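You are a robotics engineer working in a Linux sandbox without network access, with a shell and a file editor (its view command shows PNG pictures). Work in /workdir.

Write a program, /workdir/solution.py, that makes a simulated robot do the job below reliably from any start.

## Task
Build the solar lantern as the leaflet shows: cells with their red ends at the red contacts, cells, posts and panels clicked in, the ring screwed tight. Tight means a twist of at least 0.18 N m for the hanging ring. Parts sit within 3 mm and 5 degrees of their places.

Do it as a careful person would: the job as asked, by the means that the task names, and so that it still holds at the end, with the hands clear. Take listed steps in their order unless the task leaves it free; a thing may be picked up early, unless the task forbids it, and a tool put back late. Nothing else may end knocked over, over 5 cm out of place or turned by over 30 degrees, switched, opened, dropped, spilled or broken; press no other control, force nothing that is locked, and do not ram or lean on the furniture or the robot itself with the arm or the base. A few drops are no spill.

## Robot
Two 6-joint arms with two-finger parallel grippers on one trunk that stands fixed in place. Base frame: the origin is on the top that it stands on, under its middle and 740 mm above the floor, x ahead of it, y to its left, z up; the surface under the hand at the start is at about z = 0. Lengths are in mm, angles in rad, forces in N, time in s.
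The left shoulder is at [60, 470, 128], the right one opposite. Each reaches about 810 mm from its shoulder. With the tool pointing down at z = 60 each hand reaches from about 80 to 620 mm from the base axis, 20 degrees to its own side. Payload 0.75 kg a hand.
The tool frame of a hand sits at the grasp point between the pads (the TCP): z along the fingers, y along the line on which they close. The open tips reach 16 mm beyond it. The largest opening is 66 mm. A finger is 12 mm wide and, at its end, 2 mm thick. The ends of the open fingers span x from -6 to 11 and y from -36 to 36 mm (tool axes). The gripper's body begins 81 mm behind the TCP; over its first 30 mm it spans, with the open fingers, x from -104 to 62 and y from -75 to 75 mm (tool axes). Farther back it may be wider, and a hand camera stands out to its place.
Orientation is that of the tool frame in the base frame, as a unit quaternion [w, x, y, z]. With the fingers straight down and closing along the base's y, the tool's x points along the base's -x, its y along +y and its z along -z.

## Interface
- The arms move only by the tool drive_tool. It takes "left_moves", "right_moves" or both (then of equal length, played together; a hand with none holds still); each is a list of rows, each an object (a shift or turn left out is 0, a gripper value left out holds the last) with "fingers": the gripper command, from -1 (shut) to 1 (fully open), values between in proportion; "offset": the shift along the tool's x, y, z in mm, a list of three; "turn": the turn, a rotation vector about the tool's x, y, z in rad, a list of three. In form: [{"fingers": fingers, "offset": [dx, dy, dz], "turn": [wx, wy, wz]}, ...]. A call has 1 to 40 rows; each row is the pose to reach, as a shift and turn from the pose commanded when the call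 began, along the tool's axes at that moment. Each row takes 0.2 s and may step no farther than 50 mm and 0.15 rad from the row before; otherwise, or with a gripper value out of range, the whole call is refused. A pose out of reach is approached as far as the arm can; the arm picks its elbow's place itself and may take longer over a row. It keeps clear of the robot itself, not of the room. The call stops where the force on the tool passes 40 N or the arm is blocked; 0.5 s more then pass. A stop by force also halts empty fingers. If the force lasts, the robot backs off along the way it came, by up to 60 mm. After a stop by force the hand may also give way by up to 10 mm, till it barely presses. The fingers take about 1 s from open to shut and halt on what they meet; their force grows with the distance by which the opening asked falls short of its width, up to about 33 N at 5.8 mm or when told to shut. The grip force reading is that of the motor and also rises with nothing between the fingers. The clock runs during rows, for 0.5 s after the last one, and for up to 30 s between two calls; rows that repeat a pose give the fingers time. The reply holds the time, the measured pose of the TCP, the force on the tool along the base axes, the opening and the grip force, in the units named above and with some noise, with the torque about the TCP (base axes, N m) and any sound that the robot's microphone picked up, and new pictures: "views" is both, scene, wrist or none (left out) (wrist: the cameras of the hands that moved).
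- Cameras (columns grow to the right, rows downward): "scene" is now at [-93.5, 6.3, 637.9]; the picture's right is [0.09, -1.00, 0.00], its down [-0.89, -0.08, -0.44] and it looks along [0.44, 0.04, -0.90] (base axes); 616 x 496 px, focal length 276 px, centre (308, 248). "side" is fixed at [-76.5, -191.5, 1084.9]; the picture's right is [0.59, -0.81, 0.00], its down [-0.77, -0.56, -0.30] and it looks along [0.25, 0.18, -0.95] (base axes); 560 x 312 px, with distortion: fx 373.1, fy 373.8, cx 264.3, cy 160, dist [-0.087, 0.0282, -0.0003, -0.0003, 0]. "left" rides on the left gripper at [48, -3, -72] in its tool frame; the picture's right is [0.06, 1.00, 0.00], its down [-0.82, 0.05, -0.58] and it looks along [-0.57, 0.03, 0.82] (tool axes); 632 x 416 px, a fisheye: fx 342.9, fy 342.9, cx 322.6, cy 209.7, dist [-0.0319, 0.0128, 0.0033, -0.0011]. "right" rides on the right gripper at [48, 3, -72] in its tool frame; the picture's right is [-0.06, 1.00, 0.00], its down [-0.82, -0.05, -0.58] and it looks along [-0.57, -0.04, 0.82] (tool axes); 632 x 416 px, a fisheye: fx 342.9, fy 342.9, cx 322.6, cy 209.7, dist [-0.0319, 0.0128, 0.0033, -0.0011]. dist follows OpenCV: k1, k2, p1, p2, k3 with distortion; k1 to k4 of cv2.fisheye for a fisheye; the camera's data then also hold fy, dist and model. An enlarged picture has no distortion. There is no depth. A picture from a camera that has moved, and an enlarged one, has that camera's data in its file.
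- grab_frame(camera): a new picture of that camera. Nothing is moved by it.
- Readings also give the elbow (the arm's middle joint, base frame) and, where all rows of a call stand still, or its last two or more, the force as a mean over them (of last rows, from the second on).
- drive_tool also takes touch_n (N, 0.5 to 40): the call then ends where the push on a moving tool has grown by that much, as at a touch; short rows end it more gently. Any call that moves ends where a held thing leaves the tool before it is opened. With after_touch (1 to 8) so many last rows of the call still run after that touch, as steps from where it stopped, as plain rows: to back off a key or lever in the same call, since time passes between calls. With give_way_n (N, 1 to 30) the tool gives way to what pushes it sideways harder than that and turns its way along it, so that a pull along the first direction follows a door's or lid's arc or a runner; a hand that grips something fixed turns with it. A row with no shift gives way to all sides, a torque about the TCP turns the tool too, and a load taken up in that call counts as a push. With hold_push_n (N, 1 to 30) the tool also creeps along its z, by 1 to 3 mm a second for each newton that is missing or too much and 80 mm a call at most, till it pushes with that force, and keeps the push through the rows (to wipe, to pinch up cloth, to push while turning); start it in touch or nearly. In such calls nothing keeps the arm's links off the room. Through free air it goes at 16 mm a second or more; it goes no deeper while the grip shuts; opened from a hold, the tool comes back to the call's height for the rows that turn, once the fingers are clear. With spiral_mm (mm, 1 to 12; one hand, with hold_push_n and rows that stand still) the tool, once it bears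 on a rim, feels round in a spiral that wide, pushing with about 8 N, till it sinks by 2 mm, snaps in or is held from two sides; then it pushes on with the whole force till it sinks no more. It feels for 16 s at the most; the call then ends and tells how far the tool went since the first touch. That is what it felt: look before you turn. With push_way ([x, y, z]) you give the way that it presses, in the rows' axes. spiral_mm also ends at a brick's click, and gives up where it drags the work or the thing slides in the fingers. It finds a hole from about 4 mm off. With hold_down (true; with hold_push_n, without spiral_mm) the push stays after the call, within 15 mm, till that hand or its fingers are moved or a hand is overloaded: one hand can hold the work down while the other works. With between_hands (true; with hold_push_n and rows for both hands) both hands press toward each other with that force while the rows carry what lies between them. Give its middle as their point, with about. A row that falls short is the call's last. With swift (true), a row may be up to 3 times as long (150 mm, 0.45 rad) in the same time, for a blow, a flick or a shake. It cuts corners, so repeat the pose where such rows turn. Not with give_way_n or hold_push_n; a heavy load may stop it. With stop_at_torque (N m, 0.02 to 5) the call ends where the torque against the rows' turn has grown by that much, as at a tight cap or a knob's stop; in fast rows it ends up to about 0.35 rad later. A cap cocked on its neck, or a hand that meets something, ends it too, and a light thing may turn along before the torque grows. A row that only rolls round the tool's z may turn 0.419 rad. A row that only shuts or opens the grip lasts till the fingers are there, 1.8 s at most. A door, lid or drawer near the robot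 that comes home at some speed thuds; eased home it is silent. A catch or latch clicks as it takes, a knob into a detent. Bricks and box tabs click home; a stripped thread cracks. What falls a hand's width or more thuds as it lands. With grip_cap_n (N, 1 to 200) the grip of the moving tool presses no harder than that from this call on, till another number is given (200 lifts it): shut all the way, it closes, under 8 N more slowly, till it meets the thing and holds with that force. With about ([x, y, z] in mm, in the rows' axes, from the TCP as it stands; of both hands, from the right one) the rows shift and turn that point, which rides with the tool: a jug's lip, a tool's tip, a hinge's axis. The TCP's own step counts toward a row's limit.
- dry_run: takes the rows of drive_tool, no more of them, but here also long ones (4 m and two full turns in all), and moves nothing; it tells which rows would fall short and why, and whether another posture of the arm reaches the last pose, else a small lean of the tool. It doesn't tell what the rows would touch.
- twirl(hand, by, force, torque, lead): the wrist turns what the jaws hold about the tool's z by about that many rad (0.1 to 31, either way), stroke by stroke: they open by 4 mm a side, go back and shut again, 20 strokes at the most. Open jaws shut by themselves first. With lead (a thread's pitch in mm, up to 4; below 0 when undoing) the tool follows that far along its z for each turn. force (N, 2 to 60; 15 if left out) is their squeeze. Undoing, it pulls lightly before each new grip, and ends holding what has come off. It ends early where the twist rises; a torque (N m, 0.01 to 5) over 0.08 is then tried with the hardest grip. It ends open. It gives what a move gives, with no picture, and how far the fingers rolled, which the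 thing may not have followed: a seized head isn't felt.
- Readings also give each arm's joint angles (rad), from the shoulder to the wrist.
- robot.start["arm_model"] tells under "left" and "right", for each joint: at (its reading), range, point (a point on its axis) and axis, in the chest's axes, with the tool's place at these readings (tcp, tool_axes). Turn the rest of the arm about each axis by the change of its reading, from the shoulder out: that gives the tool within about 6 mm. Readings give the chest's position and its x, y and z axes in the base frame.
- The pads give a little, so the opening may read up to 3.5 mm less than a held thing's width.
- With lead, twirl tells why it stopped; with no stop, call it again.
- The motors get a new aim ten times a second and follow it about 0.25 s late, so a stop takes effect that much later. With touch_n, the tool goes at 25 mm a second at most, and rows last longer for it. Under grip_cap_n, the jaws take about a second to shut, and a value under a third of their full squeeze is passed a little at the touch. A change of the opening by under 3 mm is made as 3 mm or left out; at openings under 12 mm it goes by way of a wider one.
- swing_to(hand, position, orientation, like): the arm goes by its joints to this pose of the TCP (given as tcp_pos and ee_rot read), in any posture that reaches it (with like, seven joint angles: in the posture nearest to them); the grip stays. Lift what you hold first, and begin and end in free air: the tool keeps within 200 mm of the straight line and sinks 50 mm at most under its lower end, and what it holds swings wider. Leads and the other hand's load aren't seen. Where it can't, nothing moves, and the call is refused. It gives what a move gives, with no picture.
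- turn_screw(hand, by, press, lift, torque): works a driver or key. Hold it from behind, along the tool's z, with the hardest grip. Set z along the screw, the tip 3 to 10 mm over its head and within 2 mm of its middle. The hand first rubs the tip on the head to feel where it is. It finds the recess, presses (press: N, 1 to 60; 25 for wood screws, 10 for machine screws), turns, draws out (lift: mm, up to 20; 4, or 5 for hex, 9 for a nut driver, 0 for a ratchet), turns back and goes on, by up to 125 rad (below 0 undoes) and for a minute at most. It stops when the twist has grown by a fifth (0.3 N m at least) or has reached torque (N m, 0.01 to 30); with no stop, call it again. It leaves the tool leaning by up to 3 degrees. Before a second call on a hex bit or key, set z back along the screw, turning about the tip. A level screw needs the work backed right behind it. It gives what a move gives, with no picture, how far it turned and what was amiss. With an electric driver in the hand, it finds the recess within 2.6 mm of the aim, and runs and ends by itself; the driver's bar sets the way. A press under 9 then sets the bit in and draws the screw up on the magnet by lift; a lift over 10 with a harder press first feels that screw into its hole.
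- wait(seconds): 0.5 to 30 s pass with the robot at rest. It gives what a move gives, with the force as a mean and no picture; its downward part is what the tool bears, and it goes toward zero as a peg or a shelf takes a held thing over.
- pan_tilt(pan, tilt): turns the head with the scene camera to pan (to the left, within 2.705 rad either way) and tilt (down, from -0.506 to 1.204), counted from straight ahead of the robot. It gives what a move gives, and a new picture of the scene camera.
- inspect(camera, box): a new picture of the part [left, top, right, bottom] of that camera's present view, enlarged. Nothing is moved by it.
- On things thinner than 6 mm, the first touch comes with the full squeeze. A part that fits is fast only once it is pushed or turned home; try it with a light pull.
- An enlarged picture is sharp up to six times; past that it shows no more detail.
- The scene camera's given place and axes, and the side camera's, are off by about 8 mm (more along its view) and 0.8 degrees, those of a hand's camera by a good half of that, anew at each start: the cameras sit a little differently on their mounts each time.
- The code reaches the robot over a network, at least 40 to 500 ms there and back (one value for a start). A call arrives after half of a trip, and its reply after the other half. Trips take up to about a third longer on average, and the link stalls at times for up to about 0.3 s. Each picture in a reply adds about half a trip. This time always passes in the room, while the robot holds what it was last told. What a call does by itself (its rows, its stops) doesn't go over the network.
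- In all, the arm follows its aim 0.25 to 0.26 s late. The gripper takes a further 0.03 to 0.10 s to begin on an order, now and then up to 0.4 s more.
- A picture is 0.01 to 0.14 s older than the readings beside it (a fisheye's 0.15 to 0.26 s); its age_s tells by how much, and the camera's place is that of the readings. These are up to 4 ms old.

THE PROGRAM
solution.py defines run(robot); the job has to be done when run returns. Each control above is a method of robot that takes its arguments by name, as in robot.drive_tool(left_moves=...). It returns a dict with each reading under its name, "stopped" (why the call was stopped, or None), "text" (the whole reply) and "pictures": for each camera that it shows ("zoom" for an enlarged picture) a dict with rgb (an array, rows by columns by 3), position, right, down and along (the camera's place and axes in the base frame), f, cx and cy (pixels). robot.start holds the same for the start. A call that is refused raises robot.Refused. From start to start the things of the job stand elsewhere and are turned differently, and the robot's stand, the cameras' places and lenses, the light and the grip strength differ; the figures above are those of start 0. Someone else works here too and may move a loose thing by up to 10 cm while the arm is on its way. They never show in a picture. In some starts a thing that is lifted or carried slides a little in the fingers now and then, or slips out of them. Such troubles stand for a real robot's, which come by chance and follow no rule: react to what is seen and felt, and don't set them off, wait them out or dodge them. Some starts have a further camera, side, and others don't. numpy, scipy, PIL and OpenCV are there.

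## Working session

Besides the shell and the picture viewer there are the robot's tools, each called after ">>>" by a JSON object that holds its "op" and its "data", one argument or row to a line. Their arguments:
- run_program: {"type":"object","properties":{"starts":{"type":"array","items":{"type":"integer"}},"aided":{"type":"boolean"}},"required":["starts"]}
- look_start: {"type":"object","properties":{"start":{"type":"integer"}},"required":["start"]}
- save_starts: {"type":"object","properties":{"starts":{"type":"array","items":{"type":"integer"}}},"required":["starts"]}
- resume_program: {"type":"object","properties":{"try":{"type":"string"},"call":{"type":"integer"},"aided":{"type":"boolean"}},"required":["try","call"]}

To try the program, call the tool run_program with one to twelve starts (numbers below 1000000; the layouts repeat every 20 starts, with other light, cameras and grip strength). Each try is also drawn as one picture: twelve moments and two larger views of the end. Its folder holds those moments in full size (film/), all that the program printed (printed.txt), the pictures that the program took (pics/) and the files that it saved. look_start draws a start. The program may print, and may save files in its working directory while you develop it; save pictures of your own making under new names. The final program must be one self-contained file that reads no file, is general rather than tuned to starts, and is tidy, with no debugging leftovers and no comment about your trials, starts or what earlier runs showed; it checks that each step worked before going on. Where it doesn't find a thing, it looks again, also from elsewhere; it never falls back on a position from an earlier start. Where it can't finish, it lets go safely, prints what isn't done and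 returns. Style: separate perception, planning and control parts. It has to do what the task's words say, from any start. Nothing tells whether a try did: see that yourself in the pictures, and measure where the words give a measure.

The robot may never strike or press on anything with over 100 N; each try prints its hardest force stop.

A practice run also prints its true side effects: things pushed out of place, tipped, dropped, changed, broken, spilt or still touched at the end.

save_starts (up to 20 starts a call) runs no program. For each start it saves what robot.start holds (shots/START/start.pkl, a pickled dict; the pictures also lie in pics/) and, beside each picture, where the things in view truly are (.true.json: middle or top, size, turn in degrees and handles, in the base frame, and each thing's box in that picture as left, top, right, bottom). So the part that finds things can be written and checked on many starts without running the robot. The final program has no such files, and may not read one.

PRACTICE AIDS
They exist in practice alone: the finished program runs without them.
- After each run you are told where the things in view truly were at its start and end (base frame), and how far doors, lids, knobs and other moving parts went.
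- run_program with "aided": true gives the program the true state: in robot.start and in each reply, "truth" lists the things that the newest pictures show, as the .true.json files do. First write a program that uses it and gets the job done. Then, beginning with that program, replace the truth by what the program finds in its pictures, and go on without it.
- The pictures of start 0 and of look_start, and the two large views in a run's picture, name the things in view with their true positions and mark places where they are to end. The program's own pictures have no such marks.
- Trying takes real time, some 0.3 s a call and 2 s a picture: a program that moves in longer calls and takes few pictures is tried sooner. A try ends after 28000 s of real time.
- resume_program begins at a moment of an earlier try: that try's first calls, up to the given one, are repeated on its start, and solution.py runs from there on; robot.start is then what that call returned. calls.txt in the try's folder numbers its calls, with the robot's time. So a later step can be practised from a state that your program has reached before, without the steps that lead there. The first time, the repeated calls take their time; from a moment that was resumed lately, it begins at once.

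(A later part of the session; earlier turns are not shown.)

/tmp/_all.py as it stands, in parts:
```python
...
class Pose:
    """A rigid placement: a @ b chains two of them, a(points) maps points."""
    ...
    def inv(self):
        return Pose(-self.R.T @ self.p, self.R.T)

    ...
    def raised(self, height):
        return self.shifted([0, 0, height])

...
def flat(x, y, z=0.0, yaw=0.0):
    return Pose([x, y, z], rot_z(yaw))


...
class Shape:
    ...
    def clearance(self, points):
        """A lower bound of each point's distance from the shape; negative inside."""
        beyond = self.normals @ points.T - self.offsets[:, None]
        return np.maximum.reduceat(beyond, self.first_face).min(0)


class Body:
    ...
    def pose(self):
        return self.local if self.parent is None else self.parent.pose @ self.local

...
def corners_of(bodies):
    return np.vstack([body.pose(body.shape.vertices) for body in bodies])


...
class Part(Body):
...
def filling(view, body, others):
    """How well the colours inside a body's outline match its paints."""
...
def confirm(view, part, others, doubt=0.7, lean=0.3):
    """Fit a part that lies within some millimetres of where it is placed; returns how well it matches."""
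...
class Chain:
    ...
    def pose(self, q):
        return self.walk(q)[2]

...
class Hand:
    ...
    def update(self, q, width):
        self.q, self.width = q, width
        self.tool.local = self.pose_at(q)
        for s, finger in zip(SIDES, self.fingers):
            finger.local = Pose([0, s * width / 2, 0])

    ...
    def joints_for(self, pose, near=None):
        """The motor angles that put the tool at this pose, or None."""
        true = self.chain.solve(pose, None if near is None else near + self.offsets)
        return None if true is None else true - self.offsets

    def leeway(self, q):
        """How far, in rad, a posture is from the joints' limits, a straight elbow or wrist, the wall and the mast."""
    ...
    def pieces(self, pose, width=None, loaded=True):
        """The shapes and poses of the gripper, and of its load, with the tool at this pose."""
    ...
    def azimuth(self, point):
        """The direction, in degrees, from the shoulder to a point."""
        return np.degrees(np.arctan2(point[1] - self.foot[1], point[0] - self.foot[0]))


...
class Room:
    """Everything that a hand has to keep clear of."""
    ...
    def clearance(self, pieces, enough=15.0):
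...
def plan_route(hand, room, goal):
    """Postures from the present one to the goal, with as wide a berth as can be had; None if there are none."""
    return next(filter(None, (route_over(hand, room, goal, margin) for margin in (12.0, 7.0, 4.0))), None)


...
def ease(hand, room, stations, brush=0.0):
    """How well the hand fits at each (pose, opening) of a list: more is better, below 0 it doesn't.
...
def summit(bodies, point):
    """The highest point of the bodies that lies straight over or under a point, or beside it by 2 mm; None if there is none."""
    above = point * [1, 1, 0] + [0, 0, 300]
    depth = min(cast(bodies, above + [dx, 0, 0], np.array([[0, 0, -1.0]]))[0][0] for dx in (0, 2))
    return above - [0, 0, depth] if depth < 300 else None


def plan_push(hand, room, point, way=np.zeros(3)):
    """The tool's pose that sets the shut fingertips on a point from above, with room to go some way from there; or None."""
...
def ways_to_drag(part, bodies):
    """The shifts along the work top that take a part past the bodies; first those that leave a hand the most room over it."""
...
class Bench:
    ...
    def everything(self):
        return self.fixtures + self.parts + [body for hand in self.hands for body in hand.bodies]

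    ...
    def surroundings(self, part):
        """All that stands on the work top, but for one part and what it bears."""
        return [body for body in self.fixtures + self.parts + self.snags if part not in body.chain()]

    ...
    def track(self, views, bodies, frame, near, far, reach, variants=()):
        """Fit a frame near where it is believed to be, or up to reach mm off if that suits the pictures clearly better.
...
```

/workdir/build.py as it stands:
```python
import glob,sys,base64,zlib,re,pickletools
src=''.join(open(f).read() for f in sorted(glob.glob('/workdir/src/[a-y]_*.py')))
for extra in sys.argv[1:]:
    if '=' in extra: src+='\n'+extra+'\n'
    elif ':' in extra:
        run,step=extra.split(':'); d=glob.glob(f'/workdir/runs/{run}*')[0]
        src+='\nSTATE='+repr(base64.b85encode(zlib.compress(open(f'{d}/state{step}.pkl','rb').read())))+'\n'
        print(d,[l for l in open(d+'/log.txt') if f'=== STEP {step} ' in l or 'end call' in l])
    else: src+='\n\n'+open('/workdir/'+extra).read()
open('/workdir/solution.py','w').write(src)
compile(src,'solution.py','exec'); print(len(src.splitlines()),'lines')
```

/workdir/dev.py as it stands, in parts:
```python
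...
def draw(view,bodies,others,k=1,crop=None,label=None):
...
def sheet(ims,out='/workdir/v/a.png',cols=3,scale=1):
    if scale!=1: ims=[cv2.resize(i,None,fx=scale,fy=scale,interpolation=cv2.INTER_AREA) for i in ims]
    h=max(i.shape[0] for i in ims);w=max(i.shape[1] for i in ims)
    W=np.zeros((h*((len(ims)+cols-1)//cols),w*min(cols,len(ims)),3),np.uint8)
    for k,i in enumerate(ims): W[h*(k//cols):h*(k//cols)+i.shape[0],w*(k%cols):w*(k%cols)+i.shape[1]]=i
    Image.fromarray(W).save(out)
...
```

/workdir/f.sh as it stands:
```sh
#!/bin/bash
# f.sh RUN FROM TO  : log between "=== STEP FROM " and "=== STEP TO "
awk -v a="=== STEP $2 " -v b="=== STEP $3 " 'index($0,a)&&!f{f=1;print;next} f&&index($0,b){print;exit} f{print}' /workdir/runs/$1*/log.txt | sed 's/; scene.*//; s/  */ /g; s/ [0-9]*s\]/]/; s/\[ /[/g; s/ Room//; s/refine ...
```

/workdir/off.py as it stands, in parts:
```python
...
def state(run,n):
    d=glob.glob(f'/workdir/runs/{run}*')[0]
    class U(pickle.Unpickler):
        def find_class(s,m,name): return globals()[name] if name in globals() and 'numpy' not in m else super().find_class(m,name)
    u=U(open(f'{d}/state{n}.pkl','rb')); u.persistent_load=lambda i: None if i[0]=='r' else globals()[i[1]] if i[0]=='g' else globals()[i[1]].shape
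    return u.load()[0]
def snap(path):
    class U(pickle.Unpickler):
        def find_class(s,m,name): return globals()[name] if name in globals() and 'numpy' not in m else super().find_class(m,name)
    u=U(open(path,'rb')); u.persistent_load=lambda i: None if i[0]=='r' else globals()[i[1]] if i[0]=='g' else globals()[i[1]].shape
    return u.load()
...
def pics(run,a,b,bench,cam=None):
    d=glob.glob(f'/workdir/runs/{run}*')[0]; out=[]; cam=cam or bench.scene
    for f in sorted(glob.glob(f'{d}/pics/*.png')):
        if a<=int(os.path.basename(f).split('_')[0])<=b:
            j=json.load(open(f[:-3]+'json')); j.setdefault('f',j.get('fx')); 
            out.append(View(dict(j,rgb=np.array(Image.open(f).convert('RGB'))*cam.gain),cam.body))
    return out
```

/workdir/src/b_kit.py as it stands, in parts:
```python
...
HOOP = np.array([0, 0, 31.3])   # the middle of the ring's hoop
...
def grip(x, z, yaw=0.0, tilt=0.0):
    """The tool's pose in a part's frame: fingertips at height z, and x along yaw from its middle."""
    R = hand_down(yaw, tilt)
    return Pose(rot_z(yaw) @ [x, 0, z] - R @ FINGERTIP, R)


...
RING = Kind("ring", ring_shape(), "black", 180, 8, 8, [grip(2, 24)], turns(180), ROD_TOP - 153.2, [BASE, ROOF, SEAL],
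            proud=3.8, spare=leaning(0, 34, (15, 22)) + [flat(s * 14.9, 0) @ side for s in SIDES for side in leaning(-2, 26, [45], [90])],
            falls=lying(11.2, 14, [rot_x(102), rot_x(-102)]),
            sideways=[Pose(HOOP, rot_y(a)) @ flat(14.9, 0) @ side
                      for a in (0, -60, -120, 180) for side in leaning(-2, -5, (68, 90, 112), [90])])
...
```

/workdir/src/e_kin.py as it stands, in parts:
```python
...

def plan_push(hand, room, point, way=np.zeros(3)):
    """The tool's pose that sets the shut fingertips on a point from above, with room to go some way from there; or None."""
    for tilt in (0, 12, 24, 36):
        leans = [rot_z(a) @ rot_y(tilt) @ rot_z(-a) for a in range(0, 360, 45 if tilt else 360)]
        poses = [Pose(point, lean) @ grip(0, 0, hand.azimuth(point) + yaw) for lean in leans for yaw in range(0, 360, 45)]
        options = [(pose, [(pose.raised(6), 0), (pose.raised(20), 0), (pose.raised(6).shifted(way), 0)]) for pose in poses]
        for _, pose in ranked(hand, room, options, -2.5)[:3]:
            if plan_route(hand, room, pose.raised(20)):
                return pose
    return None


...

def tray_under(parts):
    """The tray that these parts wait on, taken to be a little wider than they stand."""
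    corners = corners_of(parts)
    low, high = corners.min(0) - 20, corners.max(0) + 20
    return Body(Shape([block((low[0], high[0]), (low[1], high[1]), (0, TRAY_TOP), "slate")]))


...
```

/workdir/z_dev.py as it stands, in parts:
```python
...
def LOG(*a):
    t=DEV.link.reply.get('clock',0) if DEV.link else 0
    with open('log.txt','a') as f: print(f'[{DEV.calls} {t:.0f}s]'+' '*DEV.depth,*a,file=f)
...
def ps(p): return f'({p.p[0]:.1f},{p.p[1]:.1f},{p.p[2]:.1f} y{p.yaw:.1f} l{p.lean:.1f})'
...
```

```bash
cd /workdir && W=170 ./f.sh 055_start122 15r1 99 | grep -v "> \|finger\|confirm\|! \(in\|size\|enter\|take\|fetch\)" | head -72
```

```text
[857] === STEP 15r1 call 857
[859] < travel (340.0,423.0,240.0 y170.5 l180.0) miss [0.85 -0.81 -0.05][0.19 -0.18 -0.19] F[6.4 -2.2 3. ] w0.0
[864] found 1 of 1 [288, 289, 290, 291] ring(120.0,-57.3,16.0 y72.0 l103.5)
[865] LANDED [] seen ['(120.0,-57.3,16.0 y72.0 l103.5)']
[865] === STEP 15 call 865 real 1569 setbacks 1
[870] < locate 3.04 
[874] < travel (148.1,-70.9,37.1 y31.9 l168.0) miss [0.1 -0.21 0.56][-0.01 -0.02 -0.1 ] F[-1.7 -5.9 -0.9] w0.0
[875] < slide (148.1,-70.9,22.1 y31.9 l168.0) miss [-0.13 -0.27 -0.72][0.03 -0.01 -0.04] F[0. 0.9 2.1] w0.0
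[876] < slide (148.1,-70.9,15.1 y31.9 l168.0) miss [-0.36 -0.26 1.41][0.06 -0.02 0.13] F[-1.4 -0.6 9.4] w0.0
[876] < touch right 
[877] < slide (92.3,-94.1,14.0 y32.0 l167.9) 6.00 miss [8.59 4.02 5.53][1.33 -0.45 -0.59] F[5.6 4.4 4.2] w0.0
[878] < relax F[-1.1 -0.8 -0.9] w0.0
[879] < slide (100.7,-89.9,44.7 y31.4 l166.6) miss [0.32 1.55 1.01][0.34 0.06 -0.36] F[-0.8 4.5 -2.8] w0.0
[879] === STEP 15r2 call 879
[881] < travel (340.0,-423.0,240.0 y-170.5 l180.0) miss [1. -0.4 0.6][0.02 0.04 0.27] F[-0.7 -0.1 -4. ] w0.0
[886] found 1 of 1 [295, 296, 297, 298] ring(83.0,-66.5,16.6 y53.6 l104.2)
[886] === STEP 15 call 886 real 1648 setbacks 2
[891] < locate 1.44 
[894] < travel (154.5,-102.4,39.5 y-31.3 l122.1) miss [-1.33 0.04 0.07][-0.23 0.26 0.08] F[0.5 1. 3.3] w65.9
[898] < locate 3.38 
[900] < slide (138.8,-90.8,27.6 y-32.0 l120.9) miss [-0.24 -1.59 -0.85][-0.23 0.16 0.08] F[-1.3 -4.6 2.4] w20.2
[901] < slide (125.5,-80.0,17.3 y-32.0 l120.9) miss [9.27 -3.09 6.84][0.65 0.71 -1.25] F[2. -13.1 14.4] w20.8
[902] < slide (125.5,-80.0,17.3 y-32.0 l120.9) miss [9.24 -2.92 6.54][0.65 0.82 -1.21] F[1.3 -16.5 19.8] w21.1
[903] < slide (125.5,-80.0,17.3 y-32.0 l120.9) miss [12.14 -0.44 3.6 ][0.87 0.08 -1.54] F[3.3 -9.2 12.6] w20.2
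[904] ! grasp the grip missed the ring
[904] === STEP 15r3 call 904
[906] < slide (148.0,-94.4,32.4 y-31.3 l120.9) miss [-1.53 0.59 2.42][0.39 0.19 0.29] F[2.2 4.4 -5.1] w6.1
[907] < travel (340.0,-423.0,240.0 y-170.5 l180.0) miss [0.93 0. 0.92][0.06 -0.28 0.36] F[-1.6 0.3 -3.7] w6.1
[912] found 1 of 1 [304, 305, 306, 307] ring(72.7,-57.9,13.0 y54.1 l102.6)
[912] === STEP 15 call 912 real 1749 setbacks 3
[917] < locate 1.05 
[920] < travel (340.0,-423.0,240.0 y-170.5 l180.0) miss [1.81 1.28 -0.19][-0.16 -0.4 0.75] F[6.2 1.1 2.6] w65.9
[922] < travel (98.8,-91.2,65.2 y-36.7 l167.0) miss [-0.26 0.24 1.43][-0. 0.12 0.03] F[-1.7 10.3 -0.8] w0.0
[926] < locate 1.61 
[928] < slide (91.7,-88.6,42.1 y-36.9 l167.8) miss [1.04 0.67 1.9 ][-0.12 0.04 0.17] F[2.5 -20. -0.8] w20.5
[929] < slide (87.8,-87.1,22.6 y-36.9 l167.8) miss [-0.45 0.65 1.37][0.06 0.01 0.26] F[-0.1 1.8 3.1] w20.5
[930] < slide (87.8,-87.1,22.6 y-36.9 l167.8) miss [-0.25 0.05 0.25][-0.13 0.01 -0.02] F[-1.7 13.2 0.3] w20.5
[932] < slide (87.5,-87.5,47.7 y-37.3 l167.9) miss [-0.29 -0.54 1.18][-0.2 0.11 -0.24] F[1.3 -10. -2.4] w9.3 load(127.0,-97.1,38.4 y162.4 l101.6)
[937] < travel (81.4,100.1,31.8 y149.7 l167.3) miss [-1.21 -1.49 0.48][-0.2 -0.21 -0.08] F[-0.5 -1.3 3.4] w9.3 load(-4.9,-111.6,23.3 y-11.4 l102.3)
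[938] < slide (81.4,100.1,24.8 y149.7 l167.3) miss [-0.11 -1.35 0.82][-0.17 -0.17 0.1 ] F[0.3 -0.5 3.4] w9.3 load(-5.5,-110.6,16.6 y-11.2 l102.3)
[939] < slide (81.4,100.1,18.8 y149.7 l167.3) miss [0.1 -1.74 3.13][-0.32 -0.22 0.09] F[-0.3 0.9 9. ] w9.3 load(-5.2,-110.3,13.0 y-11.3 l102.4)
[940] < relax F[-0.1 -2.7 -1.5] w9.3 load(-5.5,-110.0,13.0 y-11.2 l102.4)
[942] < slide (73.2,101.3,60.9 y149.8 l166.9) miss [1.51 0.4 -1.48][0.28 0.03 -0.12] F[0.2 0.6 -5.3] w20.2
[944] < travel (27.1,98.7,40.9 y149.4 l123.0) miss [-1.18 -0.38 1.17][-0.28 -0.27 0.11] F[-1.4 -1.2 2.3] w33.3
[948] < locate 0.96 
[950] < slide (45.6,90.4,29.2 y156.9 l123.2) miss [0.53 -1.18 1.46][-0.18 0.12 0.2 ] F[-1.2 -1.4 3.5] w20.2
[951] < slide (59.4,80.9,18.3 y156.9 l123.2) miss [-1.54 -1.04 3. ][-0.48 -0.57 -0.32] F[-0.6 5.8 7.1] w20.2
[952] < slide (59.4,80.9,18.3 y156.9 l123.2) miss [-1.54 -0.84 2.69][-0.09 -0.67 -0.53] F[-1.3 0. 6.3] w20.2
[953] < slide (59.4,80.9,18.3 y156.9 l123.2) miss [-1.54 -0.94 2.68][-0.22 -0.51 -0.45] F[-2.5 2.9 8.8] w20.2
[955] < slide (62.0,80.4,44.5 y157.4 l123.1) miss [1.67 2.19 -0.55][0.05 -0.26 0.5 ] F[0.4 -0.2 -4.9] w8.6 load(-9.4,-106.6,35.9 y169.1 l101.4)
[958] ! travel there is no free route
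[958] ! carry there is no free route
[958] === STEP 15r4 call 958
[959] < travel (340.0,423.0,240.0 y170.5 l180.0) miss [1.06 1.29 -0.42][-0.2 -0.14 0.62] F[0.2 -0.4 -4. ] w8.3
[960] === STEP 15 call 960 real 2112 setbacks 4
[961] < travel (223.5,30.1,209.2 y-129.5 l134.1) miss [2.29 -0.77 -0.51][-0.19 -0.3 0.45] F[-4.2 6.6 -2.5] w8.3 load(0.2,2.7,170.2 y-115.7 l0.4)
[967] R [321, 322] roof 0.78/431, base 0.81/304, seal 0.60/48, ring 0.93/261 ; base -0.9 0.4 -0.5 |-0.1 -0.1 0.1
[968] < slide (222.4,34.0,209.3 y-125.2 l133.4) miss [0.06 -0.82 -0.32][-0.15 0.06 -0.02] F[5.5 -6.5 0.5] w8.3 load(0.3,-0.5,171.4 y-116.2 l1.5)
[969] < dip (223.6,32.5,198.1 y-123.7 l133.9) 7 miss [-0.21 0.4 6.48]  F[-3.3 3.6 0. ] w8.3 load(-0.3,-0.4,167.3 y-116.1 l0.9)
[972] R [323, 324] roof 0.77/437, base 0.80/302, seal 0.52/62, ring 0.91/97 ; base 0.3 0.2 -0.3 |-0.1 -0.1 -0.0
[973] < dip (223.8,32.4,198.3 y-123.8 l133.8) 3.50 miss [0.39 0.14 3.2 ]  F[-0.7 2. 1.4] w8.3 load(-0.2,0.3,164.0 y-116.3 l0.9)
[974] < dip (223.8,32.4,198.3 y-123.8 l133.8) -4.50 miss [0.23 0.18 -5.13]  F[-1.6 2.6 0.8] w8.3 load(-0.2,0.2,155.7 y-116.4 l0.4)
[974] < enter True 
[975] < slide (223.8,32.4,188.5 y-123.8 l133.8) miss [0.37 -0.05 2.84][-0.35 0.03 0.06] F[3.1 -2.1 6.8] w8.3 load(0.2,0.4,153.9 y-116.1 l0.3)
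[976] < relax F[1.9 -3.1 -0.4] w8.3 load(-0.1,0.5,154.0 y-116.1 l0.3)
[979] R [325, 326] roof 0.76/419, base 0.81/307, seal 0.40/31, ring 0.90/92 ; base 0.0 0.3 -0.5 |-0.1 -0.2 -0.2
[979] < lower True 
[979] < insert (-0.0,0.0,154.0 y-116.2 l0.0) 
[980] < press 4 5.70 F[-2.8 3.2 3.8] w8.3 load(-0.0,0.0,154.1 y-115.9 l0.3)
[981] < roll 0.80 0.28 F[1.3 -4.7 6.5] w6.7 load(4.6,20.5,155.6 y-151.1 l33.0)
[982] CALL drive_tool stopped in row 4 (left hand): the held thing left the tool; the commanded pose is now the measured one ['stopped in row 4 (left hand): the held thin
[982] === STEP 15r5 call 982
```

```bash
cd /workdir && for s in 121 123 124 129 130 132; do echo "## $s"; W=150 ./f.sh 055_start$s 15 16 | grep "DROP\|found\|=== STEP 15r\|! install\|> drag\|< touch\|clicks\|heard" | head -24; done
```

```text
## 121
[980] CALL drive_tool None ['heard: thud']
[980] DROP ring row 15 (132.8,-32.5,134.8 y-32.8 l1.8)
[981] ! install the ring slipped out of the fingers
[981] === STEP 15r1 call 981
[988] found 1 of 1 [328, 329, 330, 331] ring(145.7,-46.6,16.1 y-4.7 l101.6)
[996] > drag ring
[1002] < touch right 
[1005] ! install there is no way to take the ring to its seat
[1005] === STEP 15r2 call 1005
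[1011] found 1 of 1 [335, 336, 337, 338] ring(136.4,-56.1,15.1 y52.5 l103.5)
[1018] > drag ring
[1027] ! install there is no way to take the ring to its seat
[1027] === STEP 15r3 call 1027
[1032] found 1 of 1 [342, 343, 344, 345] ring(136.5,-56.1,14.7 y52.5 l103.2)
[1039] > drag ring
[1048] ! install there is no way to take the ring to its seat
[1048] === STEP 15r4 call 1048
[1053] found 1 of 1 [349, 350, 351, 352] ring(136.5,-56.1,14.6 y52.5 l103.2)
[1060] > drag ring
[1069] ! install there is no way to take the ring to its seat
[1069] === STEP 15r5 call 1069
[1074] found 1 of 1 [356, 357, 358, 359] ring(136.5,-56.1,14.7 y52.5 l103.1)
[1081] > drag ring
[1090] ! install there is no way to take the ring to its seat
## 123
[940] DROP ring row 5 (88.6,-62.5,122.9 y176.8 l1.8)
[941] ! install the ring slipped out of the fingers
[941] === STEP 15r1 call 941
[948] found 1 of 1 [330, 331, 332, 333] ring(79.7,-91.8,15.5 y-72.0 l103.7)
[956] > drag ring
[965] ! install there is no way to take the ring to its seat
[965] === STEP 15r2 call 965
[970] found 1 of 1 [337, 338, 339, 340] ring(79.7,-91.8,15.6 y-72.1 l103.6)
[977] > drag ring
[986] ! install there is no way to take the ring to its seat
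[986] === STEP 15r3 call 986
[991] found 1 of 1 [344, 345, 346, 347] ring(79.7,-91.8,15.6 y-72.0 l103.7)
[998] > drag ring
[1007] ! install there is no way to take the ring to its seat
[1007] === STEP 15r4 call 1007
[1012] found 1 of 1 [351, 352, 353, 354] ring(79.7,-91.8,15.5 y-72.1 l103.7)
[1019] > drag ring
[1028] ! install there is no way to take the ring to its seat
[1028] === STEP 15r5 call 1028
[1033] found 1 of 1 [358, 359, 360, 361] ring(79.5,-91.7,16.2 y-72.0 l103.5)
[1040] > drag ring
[1049] ! install there is no way to take the ring to its seat
[1049] === STEP 15r6 call 1049
[1054] found 1 of 1 [365, 366, 367, 368] ring(79.7,-91.8,15.5 y-72.1 l103.7)
## 124
[824] CALL drive_tool None ['heard: thud']
[824] DROP ring row 17 (134.6,-35.2,150.8 y-27.3 l1.6)
[825] ! install the ring slipped out of the fingers
[825] === STEP 15r1 call 825
[832] found 1 of 1 [283, 284, 285, 286] ring(132.4,78.0,16.3 y3.6 l100.7)
[840] > drag ring
[846] < touch left 
[849] ! install there is no way to take the ring to its seat
[849] === STEP 15r2 call 849
[855] found 1 of 1 [290, 291, 292, 293] ring(121.0,93.8,14.0 y-42.0 l103.9)
[862] > drag ring
[866] < touch left 
[869] ! install there is no way to take the ring to its seat
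[869] === STEP 15r3 call 869
[875] found 1 of 1 [297, 298, 299, 300] ring(103.1,135.0,14.8 y-42.8 l104.9)
[910] ! install the arm was at the end of its reach
[910] === STEP 15r4 call 910
[918] found 0 of 0 [310, 311, 312] 
[932] ! install the ring is not seen in the fingers
[932] === STEP 15r5 call 932
[935] ! install the ring can't be fitted as it is held
[935] === STEP 15r6 call 935
[948] found 1 of 1 [319, 320, 321, 322] ring(72.6,-71.1,15.6 y69.1 l104.0)
[982] ! install the ring is not where it was seen
## 129
[999] CALL drive_tool None ['heard: thud']
[999] DROP ring row 13 (132.4,-69.0,138.6 y91.5 l3.2)
[1000] ! install the ring slipped out of the fingers
[1000] === STEP 15r1 call 1000
[1007] found 1 of 1 [338, 339, 340, 341] ring(93.4,-66.9,17.0 y-2.2 l104.7)
[1046] ! install the grip missed the ring
[1046] === STEP 15r2 call 1046
[1054] found 1 of 1 [351, 352, 353, 354] ring(72.1,-65.9,14.0 y42.7 l102.8)
[1061] > drag ring
[1067] < touch right 
[1068] ! install the arm was stopped in row 6 (right hand): the force on the tool passed its limit at 40 N (the readings are from after the stop); the
[1068] === STEP 15r3 call 1068
[1078] found 1 of 1 [358, 359, 360, 361] ring(73.6,-60.4,14.1 y40.4 l102.4)
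[1303] clicks 6
## 130
[1045] DROP ring row 8 (94.8,-57.5,153.5 y93.2 l1.9)
[1046] ! install the ring slipped out of the fingers
[1046] === STEP 15r1 call 1046
[1053] found 1 of 1 [322, 323, 324, 325] ring(85.8,-64.5,7.9 y-95.2 l1.2)
[1249] clicks 5
## 132
[838] CALL drive_tool None ['heard: thud']
[838] DROP ring row 16 (125.7,-37.4,164.9 y139.2 l1.0)
[839] ! install the ring slipped out of the fingers
[839] === STEP 15r1 call 839
[846] found 1 of 1 [289, 290, 291, 292] ring(99.3,-53.0,13.5 y24.9 l102.7)
[885] ! install the grip missed the ring
[885] === STEP 15r2 call 885
[893] found 1 of 1 [302, 303, 304, 305] ring(65.5,-66.9,13.8 y53.2 l102.5)
[900] > drag ring
[906] < touch right 
[909] ! install there is no way to take the ring to its seat
[909] === STEP 15r3 call 909
[918] found 1 of 1 [309, 310, 311, 312] ring(116.4,-57.1,16.6 y45.1 l104.1)
[958] ! install the grip missed the ring
[958] === STEP 15r4 call 958
[966] found 1 of 1 [322, 323, 324, 325] ring(68.7,-64.8,14.0 y56.6 l102.8)
[973] > drag ring
[978] < touch right 
[981] ! install there is no way to take the ring to its seat
[981] === STEP 15r5 call 981
[990] found 1 of 1 [329, 330, 331, 332] ring(115.4,-56.4,14.4 y51.1 l102.8)
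[1011] ! install the ring is not seen in the fingers
[1011] === STEP 15r6 call 1011
[1024] found 1 of 1 [340, 341, 342, 343] ring(164.4,-69.4,16.2 y55.4 l103.4)
```

```bash
cd /workdir && cat off.py; cat > /tmp/t1.py <<'E'
exec(open('/workdir/off.py').read()); LOG=lambda *a:None
import time
for run,st in (('055_start123','15r2'),('055_start121','15r3')):
    job=state(run,st); b=job.bench
    p={'055_start123':(79.7,-91.8,-72),'055_start121':(136.5,-56.1,52.5)}[run]
    part=Part(RING,flat(*p[:2],0,p[2])@RING.falls[0]); 
    f=sorted(glob.glob(f'/workdir/runs/{run}/k/*track_ring.pkl'))[-1]
    b,views,bodies,frame,*a=snap(f); part=bodies[0]
    print(run,ps(part.pose),part.pose(HOOP),ps(b.base.pose))
    for t in b.trays: print('tray',corners_of([t]).min(0),corners_of([t]).max(0))
    ways=ways_to_drag(part,b.surroundings(part)+b.trays); print(len(ways),np.array(ways).round(0).tolist())
    middle=part.pose(HOOP); point=summit([part],middle); print(point)
    if point is None: point=np.r_[middle[:2],corners_of([part])[:,2].min()+3]
    print(point)
    for h in b.hands:
        h.update(h.q,0)
        room=Room(b.surroundings(part)+[part]); 
        print(h.side,[plan_push(h,room,point,w) is not None for w in [np.zeros(3)]+ways[:4]])
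        print(' clearance',[round(room.clearance(h.pieces(Pose(point)@grip(0,0,y)@Pose([0,0,-6]),0)),1) for y in range(0,360,45)])
E
python3 /tmp/t1.py
```

```text
"""offline: exec this, then job=state('019',15)"""
import sys,os,glob; sys.path.insert(0,'/workdir')
exec(open('/workdir/dev.py').read())
_keep=(Fit.refine,Fit.acquire,find_parts,match_ends)
exec(open('/workdir/z_dev.py').read()); Fit.refine,Fit.acquire,find_parts,match_ends=_keep
def state(run,n):
    d=glob.glob(f'/workdir/runs/{run}*')[0]
    class U(pickle.Unpickler):
        def find_class(s,m,name): return globals()[name] if name in globals() and 'numpy' not in m else super().find_class(m,name)
    u=U(open(f'{d}/state{n}.pkl','rb')); u.persistent_load=lambda i: None if i[0]=='r' else globals()[i[1]] if i[0]=='g' else globals()[i[1]].shape
    return u.load()[0]
def snap(path):
    class U(pickle.Unpickler):
        def find_class(s,m,name): return globals()[name] if name in globals() and 'numpy' not in m else super().find_class(m,name)
    u=U(open(path,'rb')); u.persistent_load=lambda i: None if i[0]=='r' else globals()[i[1]] if i[0]=='g' else globals()[i[1]].shape
    return u.load()
Bench.track=_track; Fit.merit=_merit; Bench.fit_lantern=_fl
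def pics(run,a,b,bench,cam=None):
    d=glob.glob(f'/workdir/runs/{run}*')[0]; out=[]; cam=cam or bench.scene
    for f in sorted(glob.glob(f'{d}/pics/*.png')):
        if a<=int(os.path.basename(f).split('_')[0])<=b:
            j=json.load(open(f[:-3]+'json')); j.setdefault('f',j.get('fx')); 
            out.append(View(dict(j,rgb=np.array(Image.open(f).convert('RGB'))*cam.gain),cam.body))
    return out
055_start123 (79.7,-91.8,15.6 y-72.1 l103.6) [  50.53 -100.53    8.25] (203.1,29.8,0.7 y-90.3 l0.3)
tray [ -18.48 -373.96    0.  ] [ 293.93 -127.      8.  ]
tray [ 11.25 167.03   0.  ] [287.88 392.62   8.  ]
4 [[42.0, 42.0, 0.0], [55.0, 23.0, 0.0], [60.0, 0.0, 0.0], [23.0, 55.0, 0.0]]
None
[  50.53 -100.53    3.69]
left [False, False, False, False, False]
 clearance [np.float64(3.4), np.float64(3.1), np.float64(3.6), np.float64(3.6), np.float64(3.3), np.float64(3.0), np.float64(3.3), np.float64(-12.1)]
right [True, True, True, True, True]
 clearance [np.float64(3.4), np.float64(3.1), np.float64(3.6), np.float64(3.6), np.float64(3.3), np.float64(3.0), np.float64(3.3), np.float64(-12.1)]
055_start121 (136.5,-56.1,14.6 y52.5 l103.2) [112.03 -38.03   7.48] (203.7,26.1,1.9 y-75.6 l0.3)
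tray [  -5.41 -372.98    0.  ] [ 306.62 -129.78    8.  ]
tray [ 15.75 167.48   0.  ] [296.68 402.2    8.  ]
7 [[-23.0, -55.0, 0.0], [-42.0, -42.0, 0.0], [-0.0, -60.0, 0.0], [-23.0, 55.0, 0.0], [42.0, -42.0, 0.0], [23.0, -55.0, 0.0], [0.0, 60.0, 0.0]]
None
[112.03 -38.03   3.04]
left [True, False, False, True, False]
 clearance [np.float64(-4.0), np.float64(4.1), np.float64(-11.9), np.float64(-9.6), np.float64(-5.8), np.float64(-8.9), np.float64(-12.9), np.float64(-9.6)]
right [True, True, True, True, False]
 clearance [np.float64(-4.0), np.float64(4.1), np.float64(-11.9), np.float64(-9.6), np.float64(-5.8), np.float64(-8.9), np.float64(-12.9), np.float64(-9.6)]
```

```bash
cd /workdir && W=170 ./f.sh 055_start126 8r1 99 | grep -v "> \|finger\|confirm\|! \(in\|size\|enter\|take\|fetch\)" | head -48
```

```text
[521] === STEP 8r1 call 521
[523] < travel (340.0,423.0,240.0 y170.5 l180.0) miss [-0.97 0.13 -0. ][0.18 -0.15 -0.45] F[-5.7 0.4 -3.6] w0.0
[528] found 1 of 1 [183, 184, 185, 186] post(164.6,308.0,10.0 y-165.4 l90.3)
[529] LANDED [([170.0, 351.0, 14.0], -105.0, 90, [8.0, 20.0]), ([228.0, 79.0, 78.0], -81.0, 0, [31.0, 124.0]), ([172.0, -24.0, 78.0], -81.0, 0, [31.0, 124.0]), ([243.0, -
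[529] === STEP 8 call 529 real 1048 setbacks 1
[534] < locate 4.15 
[538] CALL drive_tool None ["left hand out of reach, approached as far as the arm can: row 8 (row 8: the arm would meet the robot's body; short by 9.0 mm and 0.087 rad)"]
[538] ! travel the arm was at the end of its reach
[538] ! touch the arm was at the end of its reach
[538] ! drag the arm was at the end of its reach
[538] === STEP 8r2 call 538
[540] < travel (340.0,423.0,240.0 y170.5 l180.0) miss [-0.04 -0.15 0.4 ][-0.12 0.11 -0.24] F[-6.6 1.2 -4.1] w0.0
[545] found 1 of 1 [190, 191, 192, 193] post(164.6,308.1,10.0 y-170.1 l90.3)
[545] === STEP 8 call 545 real 1108 setbacks 2
[550] < locate 4.00 
[554] CALL drive_tool None ["left hand out of reach, approached as far as the arm can: row 7 (row 7: the arm would meet the robot's body; short by 6.0 mm and 0.035 rad)"]
[554] ! travel the arm was at the end of its reach
[554] ! touch the arm was at the end of its reach
[554] ! drag the arm was at the end of its reach
[554] === STEP 8r3 call 554
[556] < travel (340.0,423.0,240.0 y170.5 l180.0) miss [-0.05 -0.26 -0.92][0.08 0.16 -0.34] F[-6.2 1.3 -5.1] w0.0
[561] found 1 of 1 [197, 198, 199, 200] post(175.6,-26.8,9.0 y-8.0 l1.3)
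[561] === STEP 8 call 561 real 1162 setbacks 3
[566] < locate 2.63 
[566] === STEP 8r4 call 566
[567] < travel (340.0,-423.0,240.0 y-170.5 l180.0) miss [-1. -0.86 -0.78][-0.07 0.1 0.08] F[6.2 1.2 2.4] w65.9
[572] found 1 of 1 [204, 205, 206, 207] post(164.6,308.0,10.0 y-151.4 l90.4)
[572] === STEP 8 call 572 real 1201 setbacks 4
[577] < locate 4.03 
[581] CALL drive_tool None ["left hand out of reach, approached as far as the arm can: row 8 (row 8: the arm would meet the robot's body; short by 10.0 mm and 0.07 rad)"]
[581] ! travel the arm was at the end of its reach
[581] ! touch the arm was at the end of its reach
[581] ! drag the arm was at the end of its reach
[581] === STEP 8r5 call 581
[583] < travel (340.0,423.0,240.0 y170.5 l180.0) miss [-0.54 -0.05 0.21][-0.13 0.07 -0.19] F[-6.5 0.1 -4.6] w0.0
[588] found 1 of 1 [211, 212, 213, 214] post(174.0,-26.9,9.0 y-7.8 l0.2)
[588] === STEP 8 call 588 real 1242 setbacks 5
[593] ! locate the post is not where it was seen
[593] ! examine the post is not where it was seen
[593] === STEP 8r6 call 593
[594] < travel (340.0,-423.0,240.0 y-170.5 l180.0) miss [0.01 0.04 -0.28][-0.05 0.05 0.21] F[6.2 1.1 2.5] w65.9
[599] found 1 of 1 [218, 219, 220, 221] post(164.6,308.0,10.0 y96.8 l89.0)
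[599] === STEP 8 call 599 real 1300 setbacks 6
[604] < locate 3.84 
[608] CALL drive_tool None ["left hand out of reach, approached as far as the arm can: row 8 (row 8: the arm would meet the robot's body; short by 15.0 mm and 0.105 rad)"
[608] ! travel the arm was at the end of its reach
[608] ! touch the arm was at the end of its reach
[608] ! drag the arm was at the end of its reach
```

```bash
cd /workdir && W=170 ./f.sh 055_start123 15r2 15r3 | grep -v "finger\|confirm" | head -40; cat >> /tmp/t1.py <<'E'
print('-----')
job=state('055_start123','15r3'); b=job.bench
f=sorted(glob.glob(f'/workdir/runs/055_start123/k/*track_ring.pkl'))[-1]
b,views,bodies,frame,*a=snap(f); part=bodies[0]
h=b.hands[1]; print(ps(h.tool.pose),ps(b.hands[0].tool.pose),h.width,h.leeway(h.q))
print(b.track(views,bodies,frame,*a),ps(part.pose),part.pose(HOOP),summit([part],part.pose(HOOP)))
E
python3 /tmp/t1.py | tail -3
```

```text
[965] === STEP 15r2 call 965
[965] > recover
[965] > withdraw left
[965] > withdraw right
[965] > find_lantern
[966] track roof [336] 0.81/455 | 0.81/455 | 0.81/455 => 0.0 0.1 -0.1 |0.0 -0.0 -0.0
[966] > survey
[970] found 1 of 1 [337, 338, 339, 340] ring(79.7,-91.8,15.6 y-72.1 l103.6)
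[970] === STEP 15 call 970 real 1822 setbacks 2
[970] > install ring (0.0,0.0,154.0 y0.0 l0.0)
[970] > fetch ring (0.0,0.0,154.0 y0.0 l0.0)
[970] > examine ring
[972] > locate right ring 10
[975] track ring [341, 342] 0.94/300 0.99/110 => 0.6 -1.7 0.3 |-0.4 -0.6 -0.2
[975] < locate 1.85 
[977] > drag ring
[977] > touch
[979] < travel (340.0,-423.1,240.0 y-170.5 l180.0) miss [-0.29 0.28 1.95][0.13 -0.09 0.53] F[-1.7 1.8 -4.5] w0.0
[980] > touch
[982] > touch
[984] > touch
[986] ! fetch there is no way to take the ring to its seat
[986] ! install there is no way to take the ring to its seat
[986] === STEP 15r3 call 986
-----
(56.9,-135.2,174.0 y-89.9 l179.9) (339.4,423.7,239.7 y170.6 l179.9) 66.0 0.23225180695438905
0.9403813661597874 (79.8,-92.5,13.8 y-72.6 l103.2) [  50.54 -101.      6.63] None
```

```bash
cd /workdir && cat >> /tmp/t1.py <<'E'
middle=part.pose(HOOP); point=np.r_[middle[:2],corners_of([part])[:,2].min()+3]; print(point)
b.parts.remove(part)
ways=ways_to_drag(part,b.surroundings(part)+b.trays); print(np.array(ways).round(0).tolist())
h.update(h.q,0); room=b.room(h)
print([plan_push(h,room,point,w) is not None for w in ways[:4]])
poses=[Pose(point)@grip(0,0,h.azimuth(point)+yaw) for yaw in range(0,360,45)]
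print([round(ease(h,room,[(p.raised(6),0),(p.raised(20),0)],-2.5),2) for p in poses])
print([round(h.leeway(h.joints_for(p)),3) for p in poses])
print([plan_route(h,room,p.raised(20)) is not None for p in poses])
E
python3 /tmp/t1.py | tail -6
```

```text
[  50.54 -101.      2.11]
[[42.0, 42.0, 0.0], [55.0, 23.0, 0.0], [60.0, 0.0, 0.0], [23.0, 55.0, 0.0]]
[True, True, True, True]
[-1.0, np.float64(3.49), np.float64(3.46), np.float64(3.53), np.float64(3.55), -1.0, np.float64(3.17), np.float64(3.47)]
[np.float64(-0.116), np.float64(0.063), np.float64(0.061), np.float64(0.055), np.float64(0.051), np.float64(0.049), np.float64(0.052), np.float64(0.057)]
[False, True, True, True, True, True, True, True]
```

```bash
cd /workdir && W=170 ./f.sh 055_start123 15r2 15r3 | grep "confirm" | tail -4; sed -n 972,990p runs/055_start123/calls.txt | cut -c1-200; diff <(python3 - <<'E'
s=open('/workdir/runs/055_start123/solution.py').read(); print(s[s.index('def plan_push'):s.index('def tray_under')])
E
) <(python3 - <<'E'
s=open('/workdir/src/e_kin.py').read(); print(s[s.index('def plan_push'):s.index('def tray_under')])
E
); cat dev.py | head -20
```

```text
[969] confirm solar panel 0.94
[969] confirm solar panel 0.90
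[977] confirm ring 0.28
[977] confirm ring 0.11
972 1523.4 s drive_tool
973 1524.6 s wait
974 1524.7 s inspect
975 1524.9 s inspect
976 1526.3 s wait
977 1526.4 s inspect
978 1529.2 s drive_tool
979 1535.8 s drive_tool
980 1536.6 s drive_tool
981 1538.4 s drive_tool
982 1540.3 s drive_tool
983 1542.0 s drive_tool
984 1543.8 s drive_tool
985 1545.6 s drive_tool
986 1547.3 s drive_tool
987 1548.4 s inspect
988 1553.5 s inspect
989 1553.7 s inspect
990 1553.9 s inspect
import sys; sys.path.insert(0,"/workdir")
import glob,pickle,json,time,sys,os
_src=''.join(open(f).read() for f in sorted(glob.glob('/workdir/src/[a-y]_*.py')))
open('/tmp/_all.py','w').write(_src)
exec(compile(_src,'/tmp/_all.py','exec'))
from PIL import Image
np.set_printoptions(precision=2,suppress=True,linewidth=200)
def campose(c):
    u,_,v=np.linalg.svd(np.array([c['right'],c['down'],c['along']]).T); return Pose(c['position'],u@v)
def draw(view,bodies,others,k=1,crop=None,label=None):
    im=cv2.resize(np.clip(view.rgb,0,255).astype(np.uint8),None,fx=k,fy=k,interpolation=cv2.INTER_CUBIC)
    for b in bodies:
        o=Outline(view,b,others,4)
        if not len(o): continue
        o.search(3); w=o.match(1.2)[1]
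        for p,x in zip((o.pixels+.5)*k-.5,w): cv2.circle(im,(int(p[0]*16),int(p[1]*16)),12,(0,0,255) if x>.5 else (255,0,255),-1,cv2.LINE_AA,4)
    if crop: im=np.ascontiguousarray(im[int(crop[1]*k):int(crop[3]*k),int(crop[0]*k):int(crop[2]*k)])
    if label: cv2.putText(im,label,(4,16),0,.55,(255,128,0),2)
    return im
def sheet(ims,out='/workdir/v/a.png',cols=3,scale=1):
```

```bash
cd /workdir && ls runs/055_start123/pics | grep "^97[4-8]"; cat > /tmp/t2.py <<'E'
exec(open('/workdir/off.py').read()); LOG=lambda *a:None
f=sorted(glob.glob(f'/workdir/runs/055_start123/k/0975*track_ring.pkl'))[-1]
b,views,bodies,frame,*a=snap(f); part=bodies[0]; h=b.hands[1]
print(b.track(views,bodies,frame,*a),ps(part.pose))
view=pics('055_start123',977,977,b,b.eyes[h])[0]
middle=Pose(part.centre); others=[x for x in b.everything() if x is not part]
ways=[Part(part.kind, middle @ flat(0, 0, 0, yaw) @ middle.inv() @ part.pose) for yaw in (0, 180)]
ims=[]
for w in ways:
    print(confirm(view,w,others,2,2),filling(view,w,others),ps(w.pose),w.pose(HOOP)); ims.append(draw(view,[w],others))
sheet(ims,cols=2)
part.local=ways[0].local
middle=part.pose(HOOP); point=np.r_[middle[:2],corners_of([part])[:,2].min()+3]; print(point,summit([part],middle))
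b.parts.remove(part)
ways=ways_to_drag(part,b.surroundings(part)+b.trays); print(np.array(ways).round(0).tolist())
h.update(h.q,0); room=b.room(h)
print([plan_push(h,room,point,w) is not None for w in ways[:4]])
E
python3 /tmp/t2.py
```

```text
0.9465796470872613 (79.9,-92.1,13.8 y-72.6 l103.2)Traceback (most recent call last):
  File "/tmp/t2.py", line 5, in <module>
    view=pics('055_start123',977,977,b,b.eyes[h])[0]
         ~~~~~~~~~~~~~~~~~~~~~~~~~~~~~~~~~~~~~~~~^^^
IndexError: list index out of range
```

View /workdir/v/a.png

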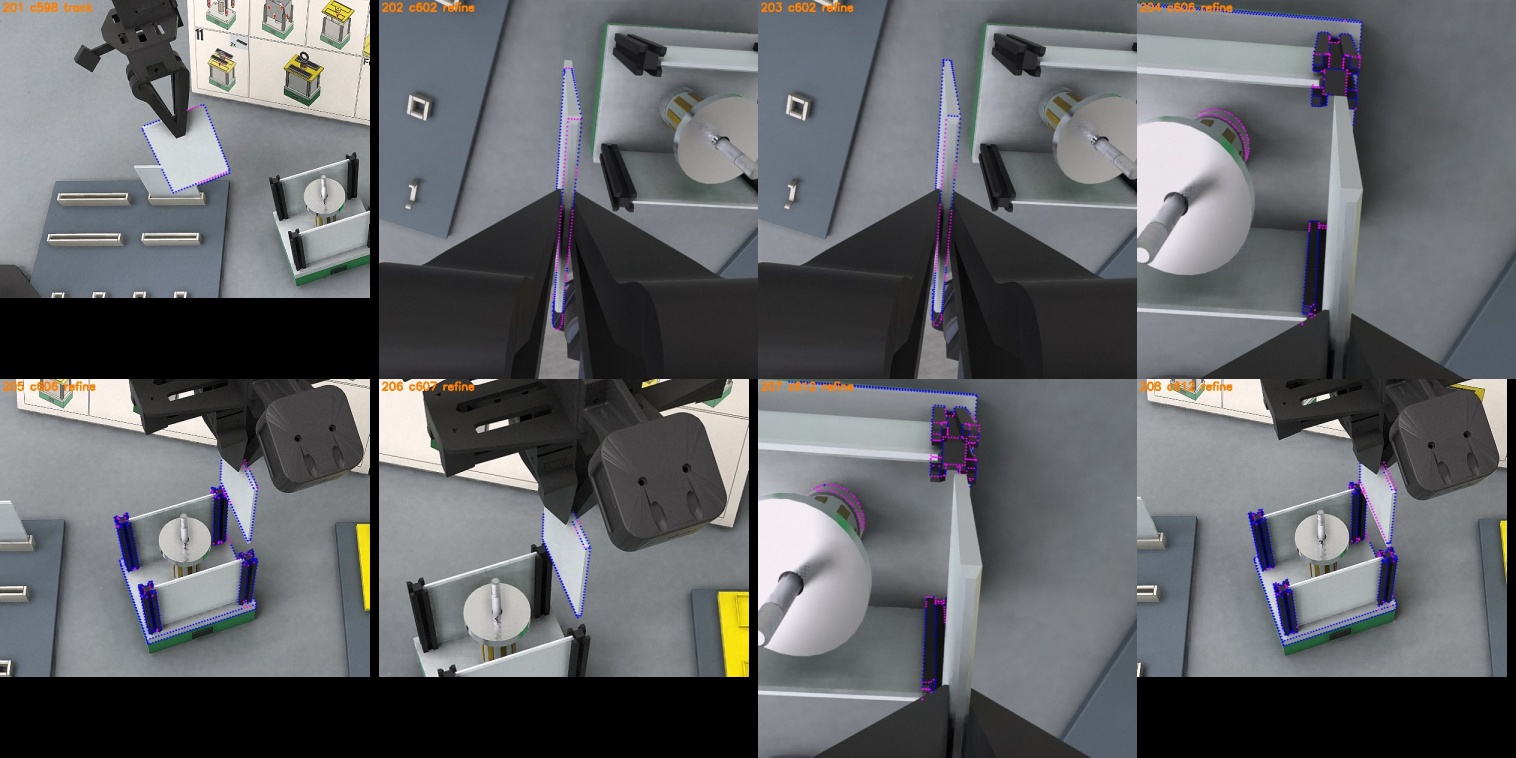

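```bash
cd /workdir && sed -i 's/^view=pics.*/view=views[0]/' /tmp/t2.py && python3 /tmp/t2.py
```

```text
0.9465796470872613 (79.9,-92.1,13.8 y-72.6 l103.2)
0.34121241386148865 0.5684520989724077 (79.0,-88.1,4.5 y-65.6 l97.5) [  50.73 -100.81    0.48]
0.1358235247754028 0.37251343862958436 (36.1,-105.1,12.4 y108.2 l104.0) [ 65.02 -95.88   4.83]
[  50.73 -100.81   -5.18] None
[[42.0, 42.0, 0.0], [55.0, 23.0, 0.0], [60.0, 0.0, 0.0], [23.0, 55.0, 0.0]]
[False, False, False, False]
```

```bash
cd /workdir && grep -h "out of reach, appr" runs/0[45]*/log.txt | sed 's/.*approached as far as the arm can//' | cut -c1-150 | sort | uniq | shuf -n 12 --random-source=build.py; W=170 ./f.sh 055_start125 1r1 2 | grep -v "> [^dt]\|finger\|confirm\|! \(in\|size\|enter\|take\|fetch\)\|track" | head -56
```

```text
: row 24 (row 24: the arm would meet the robot's body; short by 4.0 mm and 0.0 rad)"]
: row 8 (row 8: the arm would meet the robot's body; short by 10.0 mm and 0.087 rad)"]
: row 2 (row 2: the arm would meet the robot's body; short by 3.0 mm and 0.0 rad)"]
: row 1 (row 1: the arm would meet the robot's body; short by 5.0 mm and 0.0 rad)"]
: row 12 (row 12: the arm would meet the robot's body; short by 11.0 mm and 0.0 rad)"]
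: row 27 (row 27: the arm would meet the robot's body; short by 4.0 mm and 0.0 rad)"]
: row 24 (row 24: the arm would meet the robot's body; short by 5.0 mm and 0.0 rad)"]
: row 24 (row 24: the arm would meet the robot's body; short by 6.0 mm and 0.0 rad)"]
: row 8 (row 8: the arm would meet the robot's body; short by 10.0 mm and 0.07 rad)"]
: row 2 (row 2: the arm would meet the robot's body; short by 11.0 mm and 0.017 rad)"]
: row 1 (row 1: the arm would meet the robot's body; short by 9.0 mm and 0.017 rad)"]
: row 3 (row 3: the arm would meet the robot's body; short by 3.0 mm and 0.07 rad)"]
[147] === STEP 1r1 call 147
[149] < travel (340.0,423.1,240.0 y170.5 l180.0) miss [3.45 -0.65 4.87][-0.24 -0.97 -0.12] F[5.5 -0.7 2.8] w0.0
[154] found 1 of 1 [70, 71, 72, 73] cell(118.7,272.1,19.6 y-90.7 l2.4)
[155] LANDED [([114.0, 274.0, 17.0], -89.0, 51, [5.0, 30.0]), ([219.0, 17.0, 15.0], -102.0, 5, [5.0, 25.0])] seen ['(118.7,272.1,19.6 y-90.7 l2.4)']
[155] === STEP 1 call 155 real 456 setbacks 1
[160] < locate 4.12 
[160] > drag cell
[160] > touch
[162] < travel (117.4,273.5,62.6 y63.1 l168.0) miss [-0.62 0.5 -1.24][0.04 0.15 0.06] F[-2.3 5.4 -1. ] w0.0
[163] < slide (117.4,273.5,47.6 y63.1 l168.0) miss [0.55 0.89 -0.59][-0.02 -0.05 0.4 ] F[0.2 -0.3 3. ] w0.0
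[164] < slide (117.4,273.5,40.6 y63.1 l168.0) miss [-0.47 -0.15 1.56][-0.05 0.08 0.12] F[0. -0.9 6.8] w0.0
[164] < touch left 
[165] < slide (74.5,315.7,39.7 y63.2 l168.1) 6.00 miss [1.2 -2.05 0.44][-0.09 -0.02 0.04] F[0.8 -6.7 -1.4] w0.0
[166] < relax F[-1.3 3.6 -1.8] w0.0
[167] < slide (76.6,314.5,64.8 y63.4 l168.0) miss [-0.06 -1.14 -0.58][-0.17 0.01 -0.07] F[0.5 1.8 -5.1] w0.0
[167] === STEP 1r2 call 167
[168] < travel (340.0,423.1,240.0 y170.5 l180.0) miss [0.88 -1.14 -0.55][0.12 0.18 -0.3 ] F[-6. 0.1 -5. ] w0.0
[173] found 1 of 1 [77, 78, 79, 80] cell(115.6,279.6,19.6 y-91.6 l2.7)
[173] === STEP 1 call 173 real 493 setbacks 2
[178] < locate 4.46 
[178] > drag cell
[178] > touch
[180] < travel (117.2,282.0,63.1 y152.0 l168.0) miss [0.65 0.26 -0.82][0.34 -0.2 0.29] F[-1.9 5.1 -1.5] w0.0
[181] < slide (117.2,282.0,48.1 y152.0 l168.0) miss [0.44 -0.98 0.8 ][-0. 0.05 -0.19] F[-0.5 -1.4 2.9] w0.0
[182] < slide (117.2,282.0,48.1 y152.0 l168.0) miss [0.45 -0.91 0.72][-0.13 -0.15 -0.01] F[2.1 -2.8 1.6] w0.0
[183] < slide (117.2,282.0,41.1 y152.0 l168.0) miss [0.4 -0.77 1.63][-0.04 -0.03 -0.09] F[-2.2 1.7 11.9] w0.0
[183] < touch left 
[184] CALL drive_tool None ["left hand out of reach, approached as far as the arm can: row 10 (row 10: the arm would meet the robot's body; short by 7.0 mm and 0.0 rad)"]
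[184] ! slide the arm was at the end of its reach
[184] ! drag the arm was at the end of its reach
[184] === STEP 1r3 call 184
[186] < travel (340.0,423.1,240.0 y170.5 l180.0) miss [-0.39 0.85 1.14][0.22 -0.16 -0.17] F[-6.1 0. -4.8] w0.0
[191] found 1 of 1 [84, 85, 86, 87] cell(111.0,292.3,19.6 y-91.6 l5.4)
[191] === STEP 1 call 191 real 533 setbacks 3
[196] < locate 4.84 
[196] > drag cell
[196] > touch
[198] < travel (111.9,293.7,62.7 y107.1 l168.0) miss [-0.64 1.1 -0.61][0.03 0.05 0.07] F[-2.6 5.5 -1. ] w0.0
[199] < slide (111.9,293.7,47.7 y107.1 l168.0) miss [-0.05 0.65 0.72][0.15 0.27 -0.01] F[-1.2 -0.8 3.6] w0.0
[200] < slide (111.9,293.7,40.7 y107.1 l168.0) miss [0.24 0.17 2.02][-0.24 -0.42 -0.01] F[1.1 3.2 15.3] w0.0
[200] < touch left 
[201] < slide (69.7,251.4,40.2 y107.1 l167.6) 6.00 miss [-0.77 1.09 -0.04][-0.22 0.1 -0.05] F[1.2 5.1 0.5] w0.0
[202] < relax F[0.1 -1.8 -3.1] w0.0
[203] < slide (69.0,252.3,65.4 y107.0 l167.7) miss [-0.06 0.12 0.11][-0.19 0.01 -0.04] F[-0.1 0. -4.9] w0.0
[203] === STEP 1r4 call 203
[204] < travel (340.0,423.1,240.0 y170.5 l180.0) miss [-0.41 -0.26 0.49][0.02 -0.04 -0.13] F[-5.4 -0.5 -4.7] w0.0
[209] found 1 of 1 [91, 92, 93, 94] cell(103.4,277.5,19.7 y-90.8 l1.4)
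[209] === STEP 1 call 209 real 574 setbacks 4
[214] < locate 4.76 
[214] > drag cell
[214] > touch
[216] < travel (108.1,282.5,63.2 y-121.0 l180.0) miss [0.15 0.47 -0.07][-0.02 0. 0.22] F[0.7 -0.5 3.7] w0.0
[217] < slide (108.1,282.5,48.2 y-121.0 l180.0) miss [-0.38 0.4 -0.08][0.2 0.03 -0.39] F[1.4 -0.4 4.2] w0.0
[218] < slide (108.1,282.5,41.2 y-121.0 l180.0) miss [0.7 0.49 1.09][-0.11 -0.27 -0.29] F[-0.2 0.3 8.6] w0.0
[218] < touch left 
[219] < slide (85.9,227.5,39.8 y-121.3 l179.7) 6.00 miss [1.16 0.69 2.2 ][-0.02 -0.18 -0.02] F[1.4 8.1 7.1] w0.0
```

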